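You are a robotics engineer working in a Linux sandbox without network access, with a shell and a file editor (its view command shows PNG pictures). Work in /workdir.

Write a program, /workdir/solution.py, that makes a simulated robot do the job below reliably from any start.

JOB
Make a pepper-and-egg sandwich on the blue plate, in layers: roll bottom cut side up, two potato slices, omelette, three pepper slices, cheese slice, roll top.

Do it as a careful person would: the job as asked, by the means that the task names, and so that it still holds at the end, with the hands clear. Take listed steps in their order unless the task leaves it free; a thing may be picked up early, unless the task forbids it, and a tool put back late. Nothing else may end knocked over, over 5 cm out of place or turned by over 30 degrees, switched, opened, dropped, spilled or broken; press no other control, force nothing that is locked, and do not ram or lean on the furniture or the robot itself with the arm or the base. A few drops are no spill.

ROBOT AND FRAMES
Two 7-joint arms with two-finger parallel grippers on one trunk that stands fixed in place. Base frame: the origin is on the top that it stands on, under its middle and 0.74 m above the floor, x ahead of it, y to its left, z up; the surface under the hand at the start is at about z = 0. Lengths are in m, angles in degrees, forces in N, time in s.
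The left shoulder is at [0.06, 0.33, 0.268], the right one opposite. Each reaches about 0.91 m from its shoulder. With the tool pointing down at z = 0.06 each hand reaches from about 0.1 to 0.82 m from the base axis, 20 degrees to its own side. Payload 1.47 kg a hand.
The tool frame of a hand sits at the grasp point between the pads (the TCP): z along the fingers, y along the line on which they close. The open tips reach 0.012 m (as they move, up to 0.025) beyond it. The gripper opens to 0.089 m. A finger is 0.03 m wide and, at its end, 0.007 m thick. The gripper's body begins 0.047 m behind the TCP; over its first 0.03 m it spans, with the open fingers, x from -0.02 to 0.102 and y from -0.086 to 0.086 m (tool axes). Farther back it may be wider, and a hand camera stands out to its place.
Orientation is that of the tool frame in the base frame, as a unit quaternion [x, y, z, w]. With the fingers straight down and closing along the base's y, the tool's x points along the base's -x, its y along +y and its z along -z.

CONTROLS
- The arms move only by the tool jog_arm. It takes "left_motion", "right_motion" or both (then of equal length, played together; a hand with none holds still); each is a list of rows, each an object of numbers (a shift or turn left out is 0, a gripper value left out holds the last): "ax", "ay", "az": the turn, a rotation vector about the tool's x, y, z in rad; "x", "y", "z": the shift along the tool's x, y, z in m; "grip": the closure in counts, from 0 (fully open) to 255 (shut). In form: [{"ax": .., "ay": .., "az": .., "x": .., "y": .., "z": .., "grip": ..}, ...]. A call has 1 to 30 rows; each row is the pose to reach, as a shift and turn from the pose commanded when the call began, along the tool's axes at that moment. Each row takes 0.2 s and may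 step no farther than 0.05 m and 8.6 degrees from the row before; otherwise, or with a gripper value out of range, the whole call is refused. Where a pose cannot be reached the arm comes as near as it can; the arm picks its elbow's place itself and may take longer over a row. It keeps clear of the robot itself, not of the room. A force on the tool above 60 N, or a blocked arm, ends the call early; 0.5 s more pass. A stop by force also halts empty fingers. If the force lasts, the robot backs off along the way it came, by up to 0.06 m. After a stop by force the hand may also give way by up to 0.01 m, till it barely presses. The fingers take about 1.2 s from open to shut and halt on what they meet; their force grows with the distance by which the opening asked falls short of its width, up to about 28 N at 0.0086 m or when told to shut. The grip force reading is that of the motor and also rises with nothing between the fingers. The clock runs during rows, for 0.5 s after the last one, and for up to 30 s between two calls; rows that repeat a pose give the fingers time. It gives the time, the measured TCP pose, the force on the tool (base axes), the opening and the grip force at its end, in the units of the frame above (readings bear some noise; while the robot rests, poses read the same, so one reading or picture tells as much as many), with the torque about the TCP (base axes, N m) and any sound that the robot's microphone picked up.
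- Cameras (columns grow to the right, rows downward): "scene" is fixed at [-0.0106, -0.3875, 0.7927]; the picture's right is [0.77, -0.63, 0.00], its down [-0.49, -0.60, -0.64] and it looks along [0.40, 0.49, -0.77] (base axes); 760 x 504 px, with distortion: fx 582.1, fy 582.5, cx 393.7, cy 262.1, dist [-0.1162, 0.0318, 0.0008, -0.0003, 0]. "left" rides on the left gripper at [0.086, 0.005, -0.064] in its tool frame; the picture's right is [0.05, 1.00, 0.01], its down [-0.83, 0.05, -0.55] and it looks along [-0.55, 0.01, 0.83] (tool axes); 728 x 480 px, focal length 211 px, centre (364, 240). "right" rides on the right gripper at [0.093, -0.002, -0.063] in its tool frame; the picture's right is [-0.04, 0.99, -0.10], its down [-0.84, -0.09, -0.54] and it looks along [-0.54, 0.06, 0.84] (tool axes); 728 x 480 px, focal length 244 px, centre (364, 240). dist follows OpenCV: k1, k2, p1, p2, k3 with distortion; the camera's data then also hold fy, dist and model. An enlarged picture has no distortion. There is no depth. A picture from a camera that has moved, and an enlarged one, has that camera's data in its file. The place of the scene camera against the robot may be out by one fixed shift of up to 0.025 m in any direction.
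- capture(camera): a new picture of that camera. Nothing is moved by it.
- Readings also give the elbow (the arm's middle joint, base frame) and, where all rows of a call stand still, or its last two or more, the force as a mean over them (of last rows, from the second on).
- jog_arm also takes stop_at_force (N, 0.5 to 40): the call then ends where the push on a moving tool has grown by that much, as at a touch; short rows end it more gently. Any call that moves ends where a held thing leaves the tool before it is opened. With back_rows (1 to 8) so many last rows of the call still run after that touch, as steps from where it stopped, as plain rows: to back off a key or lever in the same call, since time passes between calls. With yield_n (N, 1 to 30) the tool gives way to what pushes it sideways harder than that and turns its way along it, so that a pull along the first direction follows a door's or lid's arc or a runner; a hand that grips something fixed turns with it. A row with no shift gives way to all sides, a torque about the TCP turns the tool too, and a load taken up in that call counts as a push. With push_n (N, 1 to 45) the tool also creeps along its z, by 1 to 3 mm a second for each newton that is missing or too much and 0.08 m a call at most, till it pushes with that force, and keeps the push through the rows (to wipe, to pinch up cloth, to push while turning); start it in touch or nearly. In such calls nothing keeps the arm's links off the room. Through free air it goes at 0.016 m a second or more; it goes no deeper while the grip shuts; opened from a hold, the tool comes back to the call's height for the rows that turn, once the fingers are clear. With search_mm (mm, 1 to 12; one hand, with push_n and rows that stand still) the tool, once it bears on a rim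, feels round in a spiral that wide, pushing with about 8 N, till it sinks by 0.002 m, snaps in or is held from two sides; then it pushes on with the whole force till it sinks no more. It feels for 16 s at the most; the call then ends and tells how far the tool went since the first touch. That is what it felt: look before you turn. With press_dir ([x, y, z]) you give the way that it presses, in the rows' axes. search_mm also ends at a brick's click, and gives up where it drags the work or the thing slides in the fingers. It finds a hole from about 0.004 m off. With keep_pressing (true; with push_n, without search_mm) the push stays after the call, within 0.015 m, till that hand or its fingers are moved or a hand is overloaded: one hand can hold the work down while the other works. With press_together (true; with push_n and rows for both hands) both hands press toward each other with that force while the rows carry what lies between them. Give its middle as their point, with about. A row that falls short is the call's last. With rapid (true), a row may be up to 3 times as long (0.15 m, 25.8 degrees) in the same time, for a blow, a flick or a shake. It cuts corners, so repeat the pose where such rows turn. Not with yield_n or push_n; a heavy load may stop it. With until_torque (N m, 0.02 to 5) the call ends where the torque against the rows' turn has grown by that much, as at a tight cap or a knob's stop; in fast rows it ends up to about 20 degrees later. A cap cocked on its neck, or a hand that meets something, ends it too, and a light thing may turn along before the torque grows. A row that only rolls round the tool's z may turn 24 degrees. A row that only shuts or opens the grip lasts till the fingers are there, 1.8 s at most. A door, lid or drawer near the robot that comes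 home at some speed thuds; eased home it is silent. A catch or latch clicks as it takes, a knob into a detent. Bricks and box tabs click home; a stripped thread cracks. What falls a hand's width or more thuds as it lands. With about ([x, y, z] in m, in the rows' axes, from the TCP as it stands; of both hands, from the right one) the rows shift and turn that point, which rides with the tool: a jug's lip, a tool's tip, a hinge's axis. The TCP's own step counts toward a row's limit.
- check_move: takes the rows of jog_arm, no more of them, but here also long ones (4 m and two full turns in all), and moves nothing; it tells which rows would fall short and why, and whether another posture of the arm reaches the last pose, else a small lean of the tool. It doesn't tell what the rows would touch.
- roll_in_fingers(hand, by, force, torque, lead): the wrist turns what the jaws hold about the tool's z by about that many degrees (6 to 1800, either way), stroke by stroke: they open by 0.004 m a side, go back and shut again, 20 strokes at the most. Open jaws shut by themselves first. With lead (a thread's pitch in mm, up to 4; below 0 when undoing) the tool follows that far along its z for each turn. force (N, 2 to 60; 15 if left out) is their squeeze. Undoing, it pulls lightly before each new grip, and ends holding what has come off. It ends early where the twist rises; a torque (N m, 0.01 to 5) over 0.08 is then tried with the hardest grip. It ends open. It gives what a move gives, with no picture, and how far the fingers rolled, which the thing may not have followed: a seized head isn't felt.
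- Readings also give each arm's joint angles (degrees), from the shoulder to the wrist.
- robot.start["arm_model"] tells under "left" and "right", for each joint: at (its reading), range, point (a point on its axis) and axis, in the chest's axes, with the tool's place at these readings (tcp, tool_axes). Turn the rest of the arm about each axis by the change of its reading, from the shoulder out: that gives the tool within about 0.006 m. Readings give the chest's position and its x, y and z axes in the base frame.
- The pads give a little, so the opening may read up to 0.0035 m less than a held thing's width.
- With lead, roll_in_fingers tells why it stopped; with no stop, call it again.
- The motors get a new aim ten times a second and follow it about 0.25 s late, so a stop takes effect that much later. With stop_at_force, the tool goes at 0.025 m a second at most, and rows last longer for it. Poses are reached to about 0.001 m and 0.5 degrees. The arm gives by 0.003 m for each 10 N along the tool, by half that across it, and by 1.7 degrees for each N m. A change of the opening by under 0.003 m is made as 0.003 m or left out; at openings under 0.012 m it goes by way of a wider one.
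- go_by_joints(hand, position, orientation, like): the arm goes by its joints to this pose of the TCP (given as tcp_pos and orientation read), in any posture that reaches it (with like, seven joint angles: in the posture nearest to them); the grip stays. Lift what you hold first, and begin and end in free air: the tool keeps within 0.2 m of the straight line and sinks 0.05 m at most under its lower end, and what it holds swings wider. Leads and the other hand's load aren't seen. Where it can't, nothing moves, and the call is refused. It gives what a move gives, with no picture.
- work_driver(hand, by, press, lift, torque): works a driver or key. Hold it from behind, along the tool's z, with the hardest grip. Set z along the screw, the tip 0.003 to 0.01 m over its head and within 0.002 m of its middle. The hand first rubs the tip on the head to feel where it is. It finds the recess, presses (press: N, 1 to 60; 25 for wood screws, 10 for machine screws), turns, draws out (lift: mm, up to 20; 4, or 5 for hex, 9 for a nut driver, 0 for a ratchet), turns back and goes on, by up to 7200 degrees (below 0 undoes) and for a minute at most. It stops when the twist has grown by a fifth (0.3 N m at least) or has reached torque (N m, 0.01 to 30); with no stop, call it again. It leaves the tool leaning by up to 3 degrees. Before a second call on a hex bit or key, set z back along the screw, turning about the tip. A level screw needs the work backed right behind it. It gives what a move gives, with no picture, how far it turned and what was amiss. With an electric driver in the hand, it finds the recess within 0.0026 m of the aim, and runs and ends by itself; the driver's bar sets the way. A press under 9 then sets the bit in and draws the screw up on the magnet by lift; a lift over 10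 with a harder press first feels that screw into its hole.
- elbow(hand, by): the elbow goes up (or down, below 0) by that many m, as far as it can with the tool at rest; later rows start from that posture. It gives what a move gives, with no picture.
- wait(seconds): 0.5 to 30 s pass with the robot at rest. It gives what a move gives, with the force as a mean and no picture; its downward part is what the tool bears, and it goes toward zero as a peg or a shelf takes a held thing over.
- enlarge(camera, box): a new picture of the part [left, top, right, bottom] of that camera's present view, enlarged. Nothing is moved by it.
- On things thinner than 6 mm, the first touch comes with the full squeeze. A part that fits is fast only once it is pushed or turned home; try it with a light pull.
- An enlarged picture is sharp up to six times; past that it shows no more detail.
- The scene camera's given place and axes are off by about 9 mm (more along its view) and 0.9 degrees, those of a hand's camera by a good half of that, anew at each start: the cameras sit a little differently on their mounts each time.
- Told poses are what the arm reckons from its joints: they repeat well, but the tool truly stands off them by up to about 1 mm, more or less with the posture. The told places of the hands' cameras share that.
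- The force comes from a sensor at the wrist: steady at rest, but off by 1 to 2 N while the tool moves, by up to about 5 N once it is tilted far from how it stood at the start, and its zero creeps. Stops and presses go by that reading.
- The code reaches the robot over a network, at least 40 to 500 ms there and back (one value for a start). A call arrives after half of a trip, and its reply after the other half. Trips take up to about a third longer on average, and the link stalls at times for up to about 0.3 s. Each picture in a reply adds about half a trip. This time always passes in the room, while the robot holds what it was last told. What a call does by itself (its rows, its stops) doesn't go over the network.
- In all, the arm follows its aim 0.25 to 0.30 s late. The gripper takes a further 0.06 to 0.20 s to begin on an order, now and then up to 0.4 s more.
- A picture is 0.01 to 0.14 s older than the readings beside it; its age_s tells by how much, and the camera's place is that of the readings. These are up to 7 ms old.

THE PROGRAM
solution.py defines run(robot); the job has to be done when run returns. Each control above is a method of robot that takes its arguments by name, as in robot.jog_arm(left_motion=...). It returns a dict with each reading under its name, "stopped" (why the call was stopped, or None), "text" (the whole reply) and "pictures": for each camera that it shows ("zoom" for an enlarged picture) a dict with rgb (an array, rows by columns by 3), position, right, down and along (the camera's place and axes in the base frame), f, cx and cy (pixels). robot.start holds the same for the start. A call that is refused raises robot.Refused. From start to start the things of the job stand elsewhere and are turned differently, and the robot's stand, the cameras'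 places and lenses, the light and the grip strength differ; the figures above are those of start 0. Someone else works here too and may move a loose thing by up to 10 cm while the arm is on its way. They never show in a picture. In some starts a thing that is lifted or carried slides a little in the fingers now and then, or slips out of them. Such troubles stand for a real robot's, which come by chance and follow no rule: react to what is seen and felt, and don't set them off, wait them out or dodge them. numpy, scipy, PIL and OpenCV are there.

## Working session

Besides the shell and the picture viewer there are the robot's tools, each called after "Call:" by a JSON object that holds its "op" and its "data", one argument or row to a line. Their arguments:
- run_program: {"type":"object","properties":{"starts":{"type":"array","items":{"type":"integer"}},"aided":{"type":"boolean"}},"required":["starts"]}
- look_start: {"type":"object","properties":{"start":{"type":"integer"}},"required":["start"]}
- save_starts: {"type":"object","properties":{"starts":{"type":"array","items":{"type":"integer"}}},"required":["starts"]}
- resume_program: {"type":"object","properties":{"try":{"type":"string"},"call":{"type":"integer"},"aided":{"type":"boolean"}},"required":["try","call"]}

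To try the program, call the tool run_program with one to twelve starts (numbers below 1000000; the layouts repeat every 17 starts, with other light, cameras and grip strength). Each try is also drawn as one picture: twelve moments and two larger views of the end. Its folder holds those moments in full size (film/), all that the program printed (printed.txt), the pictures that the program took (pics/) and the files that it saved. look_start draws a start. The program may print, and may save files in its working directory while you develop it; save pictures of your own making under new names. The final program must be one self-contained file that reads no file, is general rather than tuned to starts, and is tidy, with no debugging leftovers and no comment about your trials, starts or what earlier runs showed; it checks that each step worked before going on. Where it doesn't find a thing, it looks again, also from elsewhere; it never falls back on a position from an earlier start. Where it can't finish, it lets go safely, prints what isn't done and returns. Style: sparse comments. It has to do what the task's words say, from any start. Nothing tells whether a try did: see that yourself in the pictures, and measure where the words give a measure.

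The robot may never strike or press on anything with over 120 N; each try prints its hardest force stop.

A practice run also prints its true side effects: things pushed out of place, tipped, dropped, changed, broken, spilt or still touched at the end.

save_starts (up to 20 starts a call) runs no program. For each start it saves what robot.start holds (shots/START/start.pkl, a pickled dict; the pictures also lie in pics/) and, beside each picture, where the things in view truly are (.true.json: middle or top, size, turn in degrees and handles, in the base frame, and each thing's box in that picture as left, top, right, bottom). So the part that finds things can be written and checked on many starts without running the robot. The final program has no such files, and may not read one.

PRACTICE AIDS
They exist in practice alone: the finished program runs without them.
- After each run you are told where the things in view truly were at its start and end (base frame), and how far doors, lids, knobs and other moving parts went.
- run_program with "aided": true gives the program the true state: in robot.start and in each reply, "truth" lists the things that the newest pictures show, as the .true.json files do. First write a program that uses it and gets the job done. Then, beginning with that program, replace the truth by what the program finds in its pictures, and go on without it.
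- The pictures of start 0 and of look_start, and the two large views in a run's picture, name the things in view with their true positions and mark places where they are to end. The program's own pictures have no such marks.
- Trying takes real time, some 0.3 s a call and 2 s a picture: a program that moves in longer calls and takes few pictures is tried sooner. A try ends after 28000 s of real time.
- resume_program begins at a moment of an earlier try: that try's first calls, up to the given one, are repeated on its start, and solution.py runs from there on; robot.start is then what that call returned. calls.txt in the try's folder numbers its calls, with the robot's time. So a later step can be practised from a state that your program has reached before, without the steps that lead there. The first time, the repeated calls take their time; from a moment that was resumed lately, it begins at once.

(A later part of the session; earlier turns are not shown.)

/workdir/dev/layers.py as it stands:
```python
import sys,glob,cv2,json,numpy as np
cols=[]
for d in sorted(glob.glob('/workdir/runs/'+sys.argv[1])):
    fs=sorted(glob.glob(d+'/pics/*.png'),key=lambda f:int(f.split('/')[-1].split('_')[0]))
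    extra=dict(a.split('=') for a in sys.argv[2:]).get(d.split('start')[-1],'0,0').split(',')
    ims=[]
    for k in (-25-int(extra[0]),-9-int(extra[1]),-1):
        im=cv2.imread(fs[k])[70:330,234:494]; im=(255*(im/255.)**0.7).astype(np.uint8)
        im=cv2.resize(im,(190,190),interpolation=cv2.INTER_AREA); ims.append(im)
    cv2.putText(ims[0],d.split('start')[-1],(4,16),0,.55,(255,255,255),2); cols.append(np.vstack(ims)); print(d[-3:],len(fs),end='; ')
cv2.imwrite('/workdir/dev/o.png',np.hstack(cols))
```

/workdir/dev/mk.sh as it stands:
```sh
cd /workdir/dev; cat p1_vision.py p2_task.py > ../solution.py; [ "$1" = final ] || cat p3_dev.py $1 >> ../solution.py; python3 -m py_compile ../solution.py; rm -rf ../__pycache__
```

View /workdir/dev/o.png

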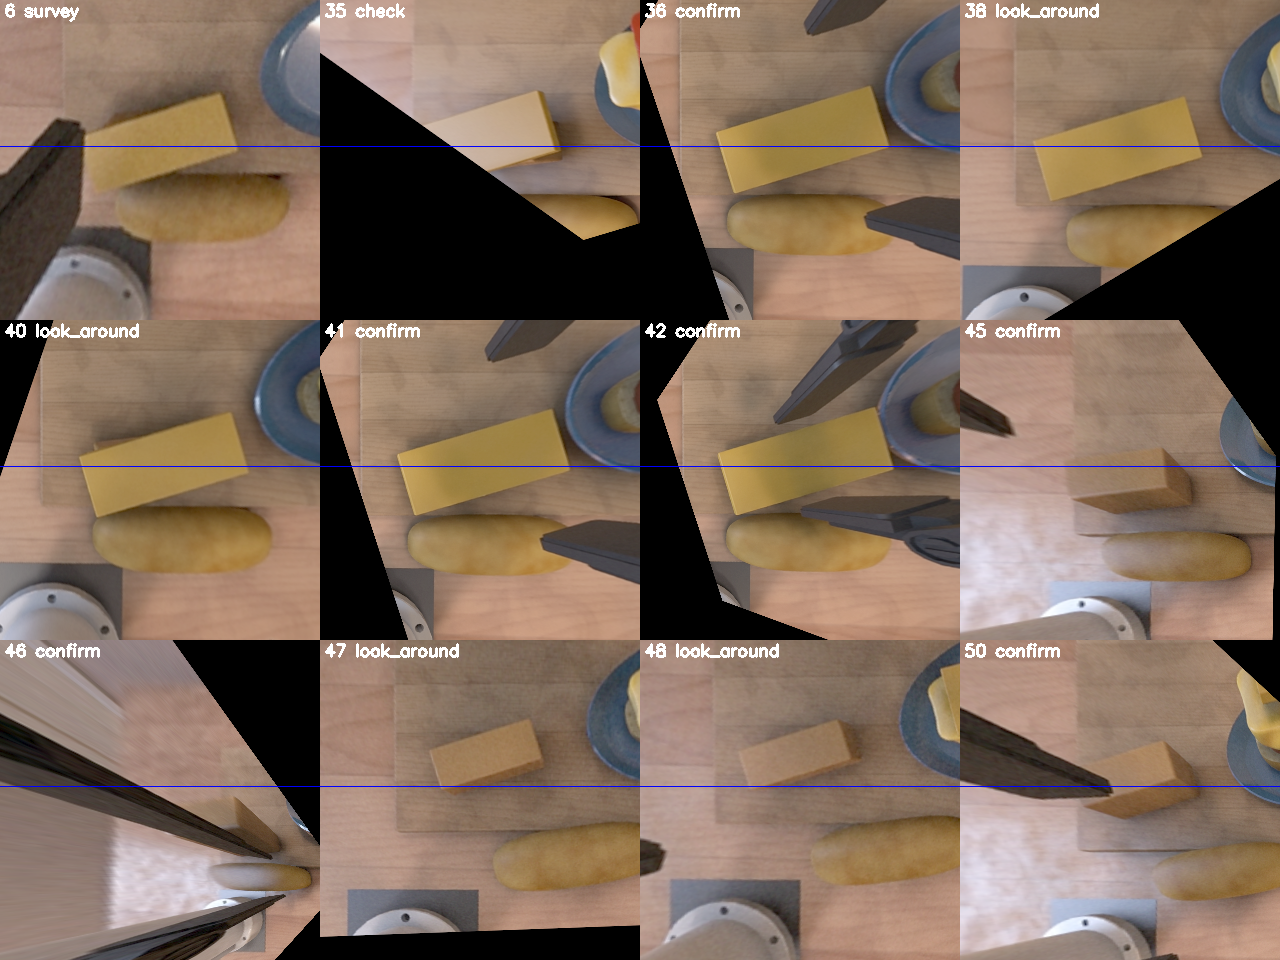

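```bash
cd /workdir; bash dev/mk.sh final; wc -l solution.py; grep -n "pickle\|open(\|note(\|truth" solution.py; python3 -m pyflakes solution.py 2>&1 | head; awk 'length>120' solution.py | wc -l; md5sum solution.py; python3 dev/layers.py '072*'
```

```text
1157 solution.py
python3.13: No module named pyflakes
0
c10f38eee1dee20570c6380e2d107f84  solution.py
000 59; 001 53; 002 57; 003 54; 004 49; 005 54; 006 49; 007 54; 
```

Call:
{"op": "run_program", "data": {
  "starts": [340008,340009,340010,340011,340012,340013,340014,340015,340016,340017,340018,340019]
}}

```text
start 340008: the program ran to its end; ended at 576 s after 271 calls; force stops 0; side effects: none; picture: runs/073_start340008/film.png
truly, at the start (base frame, m): roll bottom middle [0.3, -0.315, 0.018], turned 101.0 degrees; potato slice middle [0.373, -0.325, 0.015], turned 73.0 degrees; potato slice middle [0.454, -0.351, 0.015], turned -55.0 degrees; omelette middle [0.415, 0.083, 0.013], turned 96.0 degrees; roasted pepper slice middle [0.345, -0.257, 0.014], turned -76.0 degrees; roasted pepper slice middle [0.405, -0.223, 0.014], turned -90.0 degrees; roasted pepper slice middle [0.439, -0.242, 0.014], turned -84.0 degrees; cheese slice middle [0.198, 0.132, 0.033], turned 88.0 degrees; roll top middle [0.385, 0.281, 0.019], turned 87.0 degrees; blue oval plate middle [0.296, -0.049, 0.014], turned -85.0 degrees; beech cutting board middle [0.326, -0.075, 0.0], turned -83.0 degrees; black griddle middle [0.36, -0.295, 0.012], turned 97.0 degrees; napkin middle [0.122, -0.604, 0.011], its own corners [[0.169, -0.573, -0.005], [0.221, -0.646, -0.005], [0.123, -0.673, -0.005], [0.035, -0.484, -0.005]], 33% lying open
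truly, at the end (base frame, m): roll bottom middle [0.296, -0.049, 0.019], turned 96.0 degrees; potato slice middle [0.294, -0.014, 0.033], turned 97.0 degrees; potato slice middle [0.301, -0.087, 0.033], turned -83.0 degrees; omelette middle [0.297, -0.05, 0.046], turned 96.0 degrees; roasted pepper slice middle [0.293, -0.015, 0.058], turned -174.0 degrees; roasted pepper slice middle [0.301, -0.086, 0.058], turned 6.0 degrees; roasted pepper slice middle [0.297, -0.052, 0.058], turned 6.0 degrees; cheese slice middle [0.297, -0.052, 0.065], turned 95.0 degrees; roll top middle [0.297, -0.049, 0.081], turned 95.0 degrees; blue oval plate middle [0.296, -0.049, 0.014], turned -85.0 degrees; beech cutting board middle [0.326, -0.075, 0.0], turned -83.0 degrees; black griddle middle [0.36, -0.295, 0.012], turned 97.0 degrees; cheddar block middle [0.201, 0.132, 0.018], turned -94.0 degrees; napkin middle [0.122, -0.604, 0.011], its own corners [[0.169, -0.573, -0.005], [0.221, -0.646, -0.005], [0.123, -0.673, -0.005], [0.035, -0.484, -0.005]], 33% lying open

start 340009: the program ran to its end; ended at 548 s after 269 calls; force stops 0; side effects: none; picture: runs/073_start340009/film.png
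truly, at the start (base frame, m): roll bottom middle [0.574, 0.147, 0.013], turned -176.0 degrees; potato slice middle [0.363, -0.298, 0.019], turned -179.0 degrees; potato slice middle [0.44, -0.31, 0.019], turned -26.0 degrees; omelette middle [0.298, -0.248, 0.021], turned -98.0 degrees; roasted pepper slice middle [0.367, -0.201, 0.018], turned -54.0 degrees; roasted pepper slice middle [0.414, -0.192, 0.018], turned -79.0 degrees; roasted pepper slice middle [0.46, -0.199, 0.018], turned 125.0 degrees; cheese slice middle [0.3, 0.225, 0.038], turned -174.0 degrees; roll top middle [0.55, 0.281, 0.022], turned -11.0 degrees; blue oval plate middle [0.357, -0.006, 0.018], turned -105.0 degrees; black griddle middle [0.364, -0.255, 0.016], turned 84.0 degrees; beech cutting board middle [0.376, -0.019, 0.004], turned -94.0 degrees; cheddar block middle [0.3, 0.231, 0.022], turned -173.0 degrees
truly, at the end (base frame, m): roll bottom middle [0.358, -0.006, 0.023], turned 75.0 degrees; potato slice middle [0.349, -0.041, 0.037], turned -104.0 degrees; omelette middle [0.358, -0.006, 0.05], turned -104.0 degrees; roasted pepper slice middle [0.368, 0.03, 0.062], turned -14.0 degrees; roasted pepper slice middle [0.35, -0.04, 0.062], turned -14.0 degrees; roasted pepper slice middle [0.358, -0.004, 0.062], turned 165.0 degrees; cheese slice middle [0.359, -0.005, 0.069], turned -104.0 degrees; roll top middle [0.359, -0.005, 0.085], turned 75.0 degrees; blue oval plate middle [0.357, -0.006, 0.018], turned -105.0 degrees; black griddle middle [0.364, -0.255, 0.016], turned 84.0 degrees; beech cutting board middle [0.376, -0.019, 0.004], turned -94.0 degrees; cheddar block middle [0.3, 0.231, 0.022], turned -173.0 degrees

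start 340010: the program ran to its end; ended at 611 s after 308 calls; force stops 0; side effects: none; picture: runs/073_start340010/film.png
truly, at the start (base frame, m): roll bottom middle [0.49, 0.315, 0.011], turned 37.0 degrees; potato slice middle [0.441, -0.333, 0.013], turned -48.0 degrees; potato slice middle [0.51, -0.335, 0.013], turned -142.0 degrees; omelette middle [0.352, -0.291, 0.015], turned 119.0 degrees; roasted pepper slice middle [0.39, -0.217, 0.011], turned -117.0 degrees; roasted pepper slice middle [0.451, -0.228, 0.011], turned -94.0 degrees; roasted pepper slice middle [0.51, -0.233, 0.011], turned -50.0 degrees; cheese slice middle [0.29, 0.18, 0.029], turned 0.0 degrees; roll top middle [0.227, -0.001, 0.013], turned 102.0 degrees; blue oval plate middle [0.374, -0.043, 0.011], turned -71.0 degrees; black griddle middle [0.421, -0.277, 0.01], turned 101.0 degrees; beech cutting board middle [0.394, -0.045, -0.003], turned -85.0 degrees; cheddar block middle [0.29, 0.183, 0.015], turned 160.0 degrees; napkin middle [0.23, -0.624, 0.008], its own corners [[0.275, -0.591, -0.008], [0.331, -0.661, -0.008], [0.235, -0.692, -0.008], [0.137, -0.508, -0.008]], 33% lying open
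truly, at the end (base frame, m): roll bottom middle [0.375, -0.043, 0.016], turned 109.0 degrees; potato slice middle [0.363, -0.009, 0.031], turned -71.0 degrees; potato slice middle [0.388, -0.078, 0.031], turned -160.0 degrees; omelette middle [0.376, -0.043, 0.044], turned 109.0 degrees; roasted pepper slice middle [0.377, -0.043, 0.055], turned 19.0 degrees; roasted pepper slice middle [0.364, -0.01, 0.056], turned 19.0 degrees; roasted pepper slice middle [0.387, -0.078, 0.055], turned -161.0 degrees; cheese slice middle [0.376, -0.043, 0.062], turned 111.0 degrees; roll top middle [0.375, -0.044, 0.078], turned 109.0 degrees; blue oval plate middle [0.374, -0.043, 0.011], turned -71.0 degrees; black griddle middle [0.421, -0.277, 0.01], turned 101.0 degrees; beech cutting board middle [0.394, -0.045, -0.003], turned -85.0 degrees; cheddar block middle [0.29, 0.183, 0.015], turned 160.0 degrees; napkin middle [0.23, -0.624, 0.008], its own corners [[0.275, -0.591, -0.008], [0.331, -0.661, -0.008], [0.235, -0.692, -0.008], [0.137, -0.508, -0.008]], 33% lying open
Trying again: the cheese slice slipped out of the fingers.

start 340011: the program ran to its end; ended at 561 s after 284 calls; force stops 0; side effects: none; picture: runs/073_start340011/film.png
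truly, at the start (base frame, m): roll bottom middle [0.514, 0.186, 0.008], turned -19.0 degrees; potato slice middle [0.312, -0.172, 0.013], turned 41.0 degrees; potato slice middle [0.231, -0.199, 0.013], turned -121.0 degrees; omelette middle [0.393, -0.241, 0.015], turned 96.0 degrees; roasted pepper slice middle [0.309, -0.312, 0.012], turned 49.0 degrees; roasted pepper slice middle [0.276, -0.278, 0.012], turned 83.0 degrees; roasted pepper slice middle [0.227, -0.278, 0.012], turned -55.0 degrees; cheese slice middle [0.254, 0.257, 0.032], turned 86.0 degrees; roll top middle [0.343, 0.247, 0.017], turned 90.0 degrees; blue oval plate middle [0.315, 0.039, 0.012], turned -79.0 degrees; beech cutting board middle [0.33, -0.004, -0.002], turned -92.0 degrees; black griddle middle [0.322, -0.245, 0.01], turned -93.0 degrees; cheddar block middle [0.253, 0.259, 0.017], turned 93.0 degrees
truly, at the end (base frame, m): roll bottom middle [0.315, 0.039, 0.017], turned -79.0 degrees; potato slice middle [0.322, 0.002, 0.031], turned 103.0 degrees; omelette middle [0.315, 0.039, 0.044], turned 101.0 degrees; roasted pepper slice middle [0.322, 0.004, 0.056], turned -168.0 degrees; roasted pepper slice middle [0.315, 0.038, 0.056], turned 11.0 degrees; roasted pepper slice middle [0.311, 0.075, 0.056], turned 11.0 degrees; cheese slice middle [0.315, 0.038, 0.063], turned 101.0 degrees; roll top middle [0.315, 0.039, 0.079], turned 101.0 degrees; blue oval plate middle [0.315, 0.039, 0.012], turned -79.0 degrees; beech cutting board middle [0.33, -0.004, -0.002], turned -92.0 degrees; black griddle middle [0.322, -0.245, 0.01], turned -93.0 degrees; cheddar block middle [0.253, 0.259, 0.017], turned 93.0 degrees

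start 340012: the program ran to its end; ended at 533 s after 309 calls; force stops 0; side effects: none; picture: runs/073_start340012/film.png
truly, at the start (base frame, m): roll bottom middle [0.489, 0.071, 0.008], turned 96.0 degrees; potato slice middle [0.295, -0.342, 0.015], turned -78.0 degrees; potato slice middle [0.37, -0.341, 0.015], turned -88.0 degrees; omelette middle [0.225, -0.268, 0.017], turned -88.0 degrees; roasted pepper slice middle [0.295, -0.217, 0.014], turned -78.0 degrees; roasted pepper slice middle [0.349, -0.186, 0.014], turned -110.0 degrees; roasted pepper slice middle [0.38, -0.235, 0.014], turned -92.0 degrees; cheese slice middle [0.224, 0.213, 0.033], turned 12.0 degrees; roll top middle [0.402, 0.28, 0.019], turned -64.0 degrees; blue oval plate middle [0.297, -0.009, 0.014], turned -85.0 degrees; black griddle middle [0.291, -0.26, 0.012], turned 87.0 degrees; cheddar block middle [0.226, 0.216, 0.018], turned 18.0 degrees; beech cutting board middle [0.314, -0.03, -0.001], turned -91.0 degrees
truly, at the end (base frame, m): roll bottom middle [0.297, -0.009, 0.018], turned 94.0 degrees; potato slice middle [0.3, -0.046, 0.033], turned -84.0 degrees; omelette middle [0.296, -0.009, 0.046], turned -86.0 degrees; roasted pepper slice middle [0.292, 0.027, 0.058], turned -175.0 degrees; roasted pepper slice middle [0.299, -0.045, 0.058], turned 5.0 degrees; roasted pepper slice middle [0.296, -0.008, 0.058], turned -176.0 degrees; cheese slice middle [0.297, -0.008, 0.065], turned 94.0 degrees; roll top middle [0.296, -0.009, 0.081], turned -86.0 degrees; blue oval plate middle [0.297, -0.009, 0.014], turned -85.0 degrees; black griddle middle [0.291, -0.26, 0.012], turned 87.0 degrees; cheddar block middle [0.226, 0.216,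 0.018], turned 18.0 degrees; beech cutting board middle [0.314, -0.03, -0.001], turned -91.0 degrees
Trying again: the potato slice slipped out of the fingers.

start 340013: the program ran to its end; ended at 541 s after 308 calls; force stops 0; side effects: none; picture: runs/073_start340013/film.png
truly, at the start (base frame, m): roll bottom middle [0.517, 0.211, 0.008], turned -73.0 degrees; potato slice middle [0.359, -0.336, 0.021], turned 146.0 degrees; potato slice middle [0.453, -0.311, 0.021], turned -156.0 degrees; omelette middle [0.292, -0.249, 0.023], turned -102.0 degrees; roasted pepper slice middle [0.357, -0.212, 0.02], turned -93.0 degrees; roasted pepper slice middle [0.405, -0.199, 0.02], turned -73.0 degrees; roasted pepper slice middle [0.456, -0.203, 0.02], turned 102.0 degrees; cheese slice middle [0.254, 0.196, 0.037], turned 2.0 degrees; roll top middle [0.382, 0.247, 0.025], turned 123.0 degrees; blue oval plate middle [0.315, -0.001, 0.02], turned -97.0 degrees; black griddle middle [0.356, -0.261, 0.019], turned 91.0 degrees; beech cutting board middle [0.346, -0.041, 0.006], turned -87.0 degrees; cheddar block middle [0.25, 0.197, 0.023], turned -152.0 degrees
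truly, at the end (base frame, m): roll bottom middle [0.316, 0.0, 0.025], turned -97.0 degrees; potato slice middle [0.311, -0.034, 0.039], turned 138.0 degrees; potato slice middle [0.32, 0.038, 0.039], turned -94.0 degrees; omelette middle [0.315, -0.001, 0.052], turned -97.0 degrees; roasted pepper slice middle [0.312, -0.035, 0.063], turned -6.0 degrees; roasted pepper slice middle [0.32, 0.036, 0.063], turned -6.0 degrees; roasted pepper slice middle [0.316, 0.0, 0.063], turned 173.0 degrees; cheese slice middle [0.315, 0.0, 0.07], turned -96.0 degrees; roll top middle [0.315, 0.0, 0.086], turned 83.0 degrees; blue oval plate middle [0.315, -0.001, 0.02], turned -97.0 degrees; black griddle middle [0.356, -0.261, 0.019], turned 91.0 degrees; beech cutting board middle [0.346, -0.041, 0.006], turned -87.0 degrees; cheddar block middle [0.25, 0.197, 0.023], turned -152.0 degrees
Trying again: the roll bottom has something in the fingers' way.
Trying again: the roll bottom did not touch down at the height expected.

start 340014: the program ran to its end; ended at 548 s after 279 calls; force stops 0; side effects: none; picture: runs/073_start340014/film.png
truly, at the start (base frame, m): roll bottom middle [0.436, 0.239, 0.012], turned -35.0 degrees; potato slice middle [0.343, -0.29, 0.013], turned -120.0 degrees; potato slice middle [0.41, -0.312, 0.013], turned -22.0 degrees; omelette middle [0.253, -0.256, 0.015], turned 89.0 degrees; roasted pepper slice middle [0.319, -0.198, 0.012], turned -82.0 degrees; roasted pepper slice middle [0.367, -0.191, 0.012], turned 112.0 degrees; roasted pepper slice middle [0.418, -0.155, 0.012], turned 105.0 degrees; cheese slice middle [0.229, 0.207, 0.03], turned 113.0 degrees; roll top middle [0.317, 0.23, 0.017], turned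 98.0 degrees; blue oval plate middle [0.283, 0.022, 0.012], turned -102.0 degrees; black griddle middle [0.322, -0.243, 0.01], turned 97.0 degrees; beech cutting board middle [0.312, -0.016, -0.002], turned -88.0 degrees; cheddar block middle [0.224, 0.208, 0.015], turned 107.0 degrees
truly, at the end (base frame, m): roll bottom middle [0.283, 0.023, 0.017], turned -102.0 degrees; potato slice middle [0.275, -0.017, 0.031], turned -102.0 degrees; omelette middle [0.284, 0.025, 0.045], turned 77.0 degrees; roasted pepper slice middle [0.282, 0.024, 0.057], turned 168.0 degrees; roasted pepper slice middle [0.276, -0.011, 0.057], turned -13.0 degrees; cheese slice middle [0.283, 0.023, 0.064], turned -103.0 degrees; roll top middle [0.283, 0.024, 0.08], turned 78.0 degrees; blue oval plate middle [0.283, 0.022, 0.012], turned -102.0 degrees; black griddle middle [0.322, -0.243, 0.01], turned 97.0 degrees; beech cutting board middle [0.312, -0.016, -0.002], turned -88.0 degrees; cheddar block middle [0.224, 0.208, 0.015], turned 107.0 degrees

start 340015: the program ran to its end; ended at 452 s after 272 calls; force stops 0; side effects: none; picture: runs/073_start340015/film.png
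truly, at the start (base frame, m): roll bottom middle [0.471, 0.027, 0.011], turned -93.0 degrees; potato slice middle [0.421, -0.306, 0.012], turned 12.0 degrees; potato slice middle [0.504, -0.287, 0.012], turned -14.0 degrees; omelette middle [0.327, -0.256, 0.014], turned -88.0 degrees; roasted pepper slice middle [0.369, -0.179, 0.011], turned -43.0 degrees; roasted pepper slice middle [0.432, -0.179, 0.011], turned -68.0 degrees; roasted pepper slice middle [0.475, -0.165, 0.011], turned 138.0 degrees; cheese slice middle [0.232, 0.188, 0.027], turned 111.0 degrees; roll top middle [0.316, 0.263, 0.016], turned -35.0 degrees; blue oval plate middle [0.34, -0.004, 0.011], turned -79.0 degrees; black griddle middle [0.397, -0.254, 0.009], turned 101.0 degrees; beech cutting board middle [0.38, -0.036, -0.003], turned -82.0 degrees; cheddar block middle [0.228, 0.187, 0.013], turned -84.0 degrees
truly, at the end (base frame, m): roll bottom middle [0.34, -0.005, 0.016], turned -79.0 degrees; potato slice middle [0.333, 0.031, 0.029], turned 101.0 degrees; potato slice middle [0.347, -0.041, 0.029], turned -77.0 degrees; omelette middle [0.34, -0.006, 0.042], turned -79.0 degrees; roasted pepper slice middle [0.335, 0.03, 0.054], turned 12.0 degrees; roasted pepper slice middle [0.348, -0.041, 0.054], turned 12.0 degrees; roasted pepper slice middle [0.34, -0.006, 0.054], turned -169.0 degrees; cheese slice middle [0.34, -0.005, 0.061], turned 101.0 degrees; roll top middle [0.341, -0.005, 0.077], turned -79.0 degrees; blue oval plate middle [0.34, -0.004, 0.011], turned -79.0 degrees; black griddle middle [0.397, -0.254, 0.009], turned 101.0 degrees; beech cutting board middle [0.38, -0.036, -0.003], turned -82.0 degrees; cheddar block middle [0.228, 0.187, 0.013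], turned -84.0 degrees

start 340016: the program ran to its end; ended at 579 s after 289 calls; force stops 0; side effects: none; picture: runs/073_start340016/film.png
truly, at the start (base frame, m): roll bottom middle [0.55, 0.145, 0.01], turned 51.0 degrees; potato slice middle [0.336, -0.313, 0.015], turned 149.0 degrees; potato slice middle [0.411, -0.296, 0.015], turned -28.0 degrees; omelette middle [0.264, -0.225, 0.016], turned -98.0 degrees; roasted pepper slice middle [0.349, -0.164, 0.013], turned 68.0 degrees; roasted pepper slice middle [0.382, -0.189, 0.013], turned 47.0 degrees; roasted pepper slice middle [0.438, -0.199, 0.013], turned -150.0 degrees; cheese slice middle [0.3, 0.245, 0.033], turned -104.0 degrees; roll top middle [0.4, 0.252, 0.019], turned -84.0 degrees; blue oval plate middle [0.341, 0.025, 0.014], turned -92.0 degrees; cheddar block middle [0.296, 0.247, 0.018], turned 84.0 degrees; black griddle middle [0.334, -0.233, 0.011], turned 84.0 degrees; beech cutting board middle [0.362, -0.008, 0.0], turned -96.0 degrees
truly, at the end (base frame, m): roll bottom middle [0.342, 0.025, 0.018], turned -92.0 degrees; potato slice middle [0.341, -0.013, 0.033], turned 179.0 degrees; omelette middle [0.342, 0.024, 0.046], turned -91.0 degrees; roasted pepper slice middle [0.339, 0.025, 0.058], turned 178.0 degrees; roasted pepper slice middle [0.34, -0.01, 0.058], turned 179.0 degrees; roasted pepper slice middle [0.343, 0.06, 0.058], turned -2.0 degrees; cheese slice middle [0.342, 0.025, 0.065], turned -91.0 degrees; roll top middle [0.343, 0.026, 0.081], turned -91.0 degrees; blue oval plate middle [0.341, 0.025, 0.014], turned -92.0 degrees; cheddar block middle [0.296, 0.247, 0.018], turned 84.0 degrees; beech cutting board middle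 [0.362, -0.008, 0.0], turned -96.0 degrees; black griddle middle [0.334, -0.233, 0.011], turned 84.0 degrees

start 340017: the program ran to its end; ended at 542 s after 318 calls; force stops 0; side effects: none; picture: runs/073_start340017/film.png
truly, at the start (base frame, m): roll bottom middle [0.545, 0.188, 0.009], turned 91.0 degrees; potato slice middle [0.345, -0.279, 0.021], turned -19.0 degrees; potato slice middle [0.44, -0.273, 0.021], turned -7.0 degrees; omelette middle [0.261, -0.18, 0.023], turned 91.0 degrees; roasted pepper slice middle [0.33, -0.156, 0.02], turned -48.0 degrees; roasted pepper slice middle [0.376, -0.144, 0.02], turned 125.0 degrees; roasted pepper slice middle [0.446, -0.178, 0.02], turned -83.0 degrees; cheese slice middle [0.245, 0.243, 0.038], turned 107.0 degrees; roll top middle [0.168, 0.214, 0.019], turned 90.0 degrees; blue oval plate middle [0.312, 0.048, 0.02], turned -74.0 degrees; black griddle middle [0.339, -0.207, 0.018], turned 87.0 degrees; cheddar block middle [0.242, 0.247, 0.024], turned 97.0 degrees; beech cutting board middle [0.34, 0.001, 0.006], turned -89.0 degrees
truly, at the end (base frame, m): roll bottom middle [0.312, 0.049, 0.025], turned 106.0 degrees; potato slice middle [0.322, 0.014, 0.039], turned -74.0 degrees; potato slice middle [0.303, 0.084, 0.039], turned 106.0 degrees; omelette middle [0.312, 0.051, 0.052], turned 105.0 degrees; roasted pepper slice middle [0.313, 0.049, 0.064], turned 16.0 degrees; roasted pepper slice middle [0.303, 0.084, 0.064], turned -164.0 degrees; roasted pepper slice middle [0.323, 0.014, 0.064], turned 15.0 degrees; cheese slice middle [0.313, 0.049, 0.071], turned 105.0 degrees; roll top middle [0.312, 0.05, 0.087], turned 107.0 degrees; blue oval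 plate middle [0.312, 0.048, 0.02], turned -74.0 degrees; black griddle middle [0.339, -0.207, 0.018], turned 87.0 degrees; cheddar block middle [0.242, 0.247, 0.024], turned 97.0 degrees; beech cutting board middle [0.34, 0.001, 0.006], turned -89.0 degrees
Trying again: the roll top did not touch down at the height expected.

start 340018: the program ran to its end; ended at 616 s after 332 calls; force stops 0; side effects: none; picture: runs/073_start340018/film.png
truly, at the start (base frame, m): roll bottom middle [0.339, 0.295, 0.018], turned 87.0 degrees; potato slice middle [0.315, -0.305, 0.019], turned 137.0 degrees; potato slice middle [0.389, -0.345, 0.019], turned -23.0 degrees; omelette middle [0.237, -0.266, 0.021], turned 88.0 degrees; roasted pepper slice middle [0.318, -0.204, 0.018], turned -98.0 degrees; roasted pepper slice middle [0.363, -0.228, 0.018], turned -69.0 degrees; roasted pepper slice middle [0.406, -0.235, 0.018], turned 120.0 degrees; cheese slice middle [0.232, 0.186, 0.037], turned -99.0 degrees; roll top middle [0.46, -0.044, 0.02], turned 71.0 degrees; blue oval plate middle [0.287, -0.008, 0.018], turned -104.0 degrees; beech cutting board middle [0.305, -0.043, 0.004], turned -90.0 degrees; black griddle middle [0.306, -0.266, 0.016], turned 90.0 degrees; cheddar block middle [0.23, 0.187, 0.022], turned 92.0 degrees
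truly, at the end (base frame, m): roll bottom middle [0.287, -0.009, 0.023], turned 77.0 degrees; potato slice middle [0.294, 0.027, 0.037], turned 78.0 degrees; potato slice middle [0.278, -0.044, 0.037], turned -101.0 degrees; omelette middle [0.287, -0.007, 0.05], turned 77.0 degrees; roasted pepper slice middle [0.3, 0.029, 0.062], turned 165.0 degrees; roasted pepper slice middle [0.278, -0.041, 0.062], turned 168.0 degrees; roasted pepper slice middle [0.288, -0.007, 0.062], turned -13.0 degrees; cheese slice middle [0.287, -0.007, 0.069], turned -103.0 degrees; roll top middle [0.287, -0.007, 0.085], turned 77.0 degrees; blue oval plate middle [0.287, -0.008, 0.018], turned -104.0 degrees; beech cutting board middle [0.305, -0.043, 0.004], turned -90.0 degrees; black griddle middle [0.306, -0.266, 0.016], turned 90.0 degrees; cheddar block middle [0.23, 0.187, 0.022], turned 92.0 degrees
Trying again: the pepper slice is no longer where it was seen.
Trying again: the cheese slice slipped out of the fingers.

start 340019: the program ran to its end; ended at 594 s after 326 calls; force stops 0; side effects: none; picture: runs/073_start340019/film.png
truly, at the start (base frame, m): roll bottom middle [0.471, -0.017, 0.008], turned -88.0 degrees; potato slice middle [0.287, -0.359, 0.021], turned 34.0 degrees; potato slice middle [0.385, -0.368, 0.021], turned -12.0 degrees; omelette middle [0.219, -0.293, 0.023], turned -87.0 degrees; roasted pepper slice middle [0.292, -0.241, 0.02], turned -95.0 degrees; roasted pepper slice middle [0.339, -0.252, 0.02], turned 118.0 degrees; roasted pepper slice middle [0.385, -0.236, 0.02], turned 116.0 degrees; cheese slice middle [0.197, 0.18, 0.036], turned -93.0 degrees; roll top middle [0.272, 0.179, 0.025], turned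 80.0 degrees; blue oval plate middle [0.261, -0.046, 0.02], turned -91.0 degrees; beech cutting board middle [0.289, -0.065, 0.006], turned -91.0 degrees; black griddle middle [0.29, -0.293, 0.018], turned 89.0 degrees; cheddar block middle [0.202, 0.182, 0.023], turned 89.0 degrees
truly, at the end (base frame, m): roll bottom middle [0.261, -0.047, 0.025], turned -91.0 degrees; potato slice middle [0.26, -0.082, 0.039], turned 90.0 degrees; omelette middle [0.26, -0.047, 0.051], turned -91.0 degrees; roasted pepper slice middle [0.26, -0.083, 0.063], turned -1.0 degrees; roasted pepper slice middle [0.26, -0.011, 0.063], turned 0.0 degrees; roasted pepper slice middle [0.261, -0.047, 0.063], turned -1.0 degrees; cheese slice middle [0.26, -0.045, 0.069], turned -91.0 degrees; roll top middle [0.26, -0.046, 0.085], turned 90.0 degrees; blue oval plate middle [0.261, -0.046, 0.02], turned -91.0 degrees; beech cutting board middle [0.289, -0.065, 0.006], turned -91.0 degrees; black griddle middle [0.29, -0.293, 0.018], turned 89.0 degrees; cheddar block middle [0.202, 0.182, 0.023], turned 89.0 degrees
Trying again: the roll bottom has something in the fingers' way.
Trying again: the pepper slice is no longer where it was seen.
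```

```bash
cd /workdir; for d in runs/073*; do echo -n "$d $(ls $d/pics/*.png | wc -l); "; done; echo; python3 dev/layers.py '073_start34000*' ; cp dev/o.png dev/oa.png; python3 dev/layers.py '073_start34001*' 340010=5,5 340017=6,6 340018=9,5 340019=4,0; python3 - <<'E'
import cv2,numpy as np
a=np.hstack([cv2.imread('dev/oa.png'),cv2.imread('dev/o.png')])
cv2.imwrite('dev/o.png',np.vstack([a[:,:1140],a[:,1140:]]))
E
```

```text
runs/073_start340008 49; runs/073_start340009 49; runs/073_start340010 54; runs/073_start340011 49; runs/073_start340012 54; runs/073_start340013 55; runs/073_start340014 49; runs/073_start340015 49; runs/073_start340016 49; runs/073_start340017 51; runs/073_start340018 58; runs/073_start340019 57; 
008 49; 009 49; 010 54; 011 49; 012 54; 013 55; 014 49; 015 49; 016 49; 017 51; 018 58; 019 57; 
```

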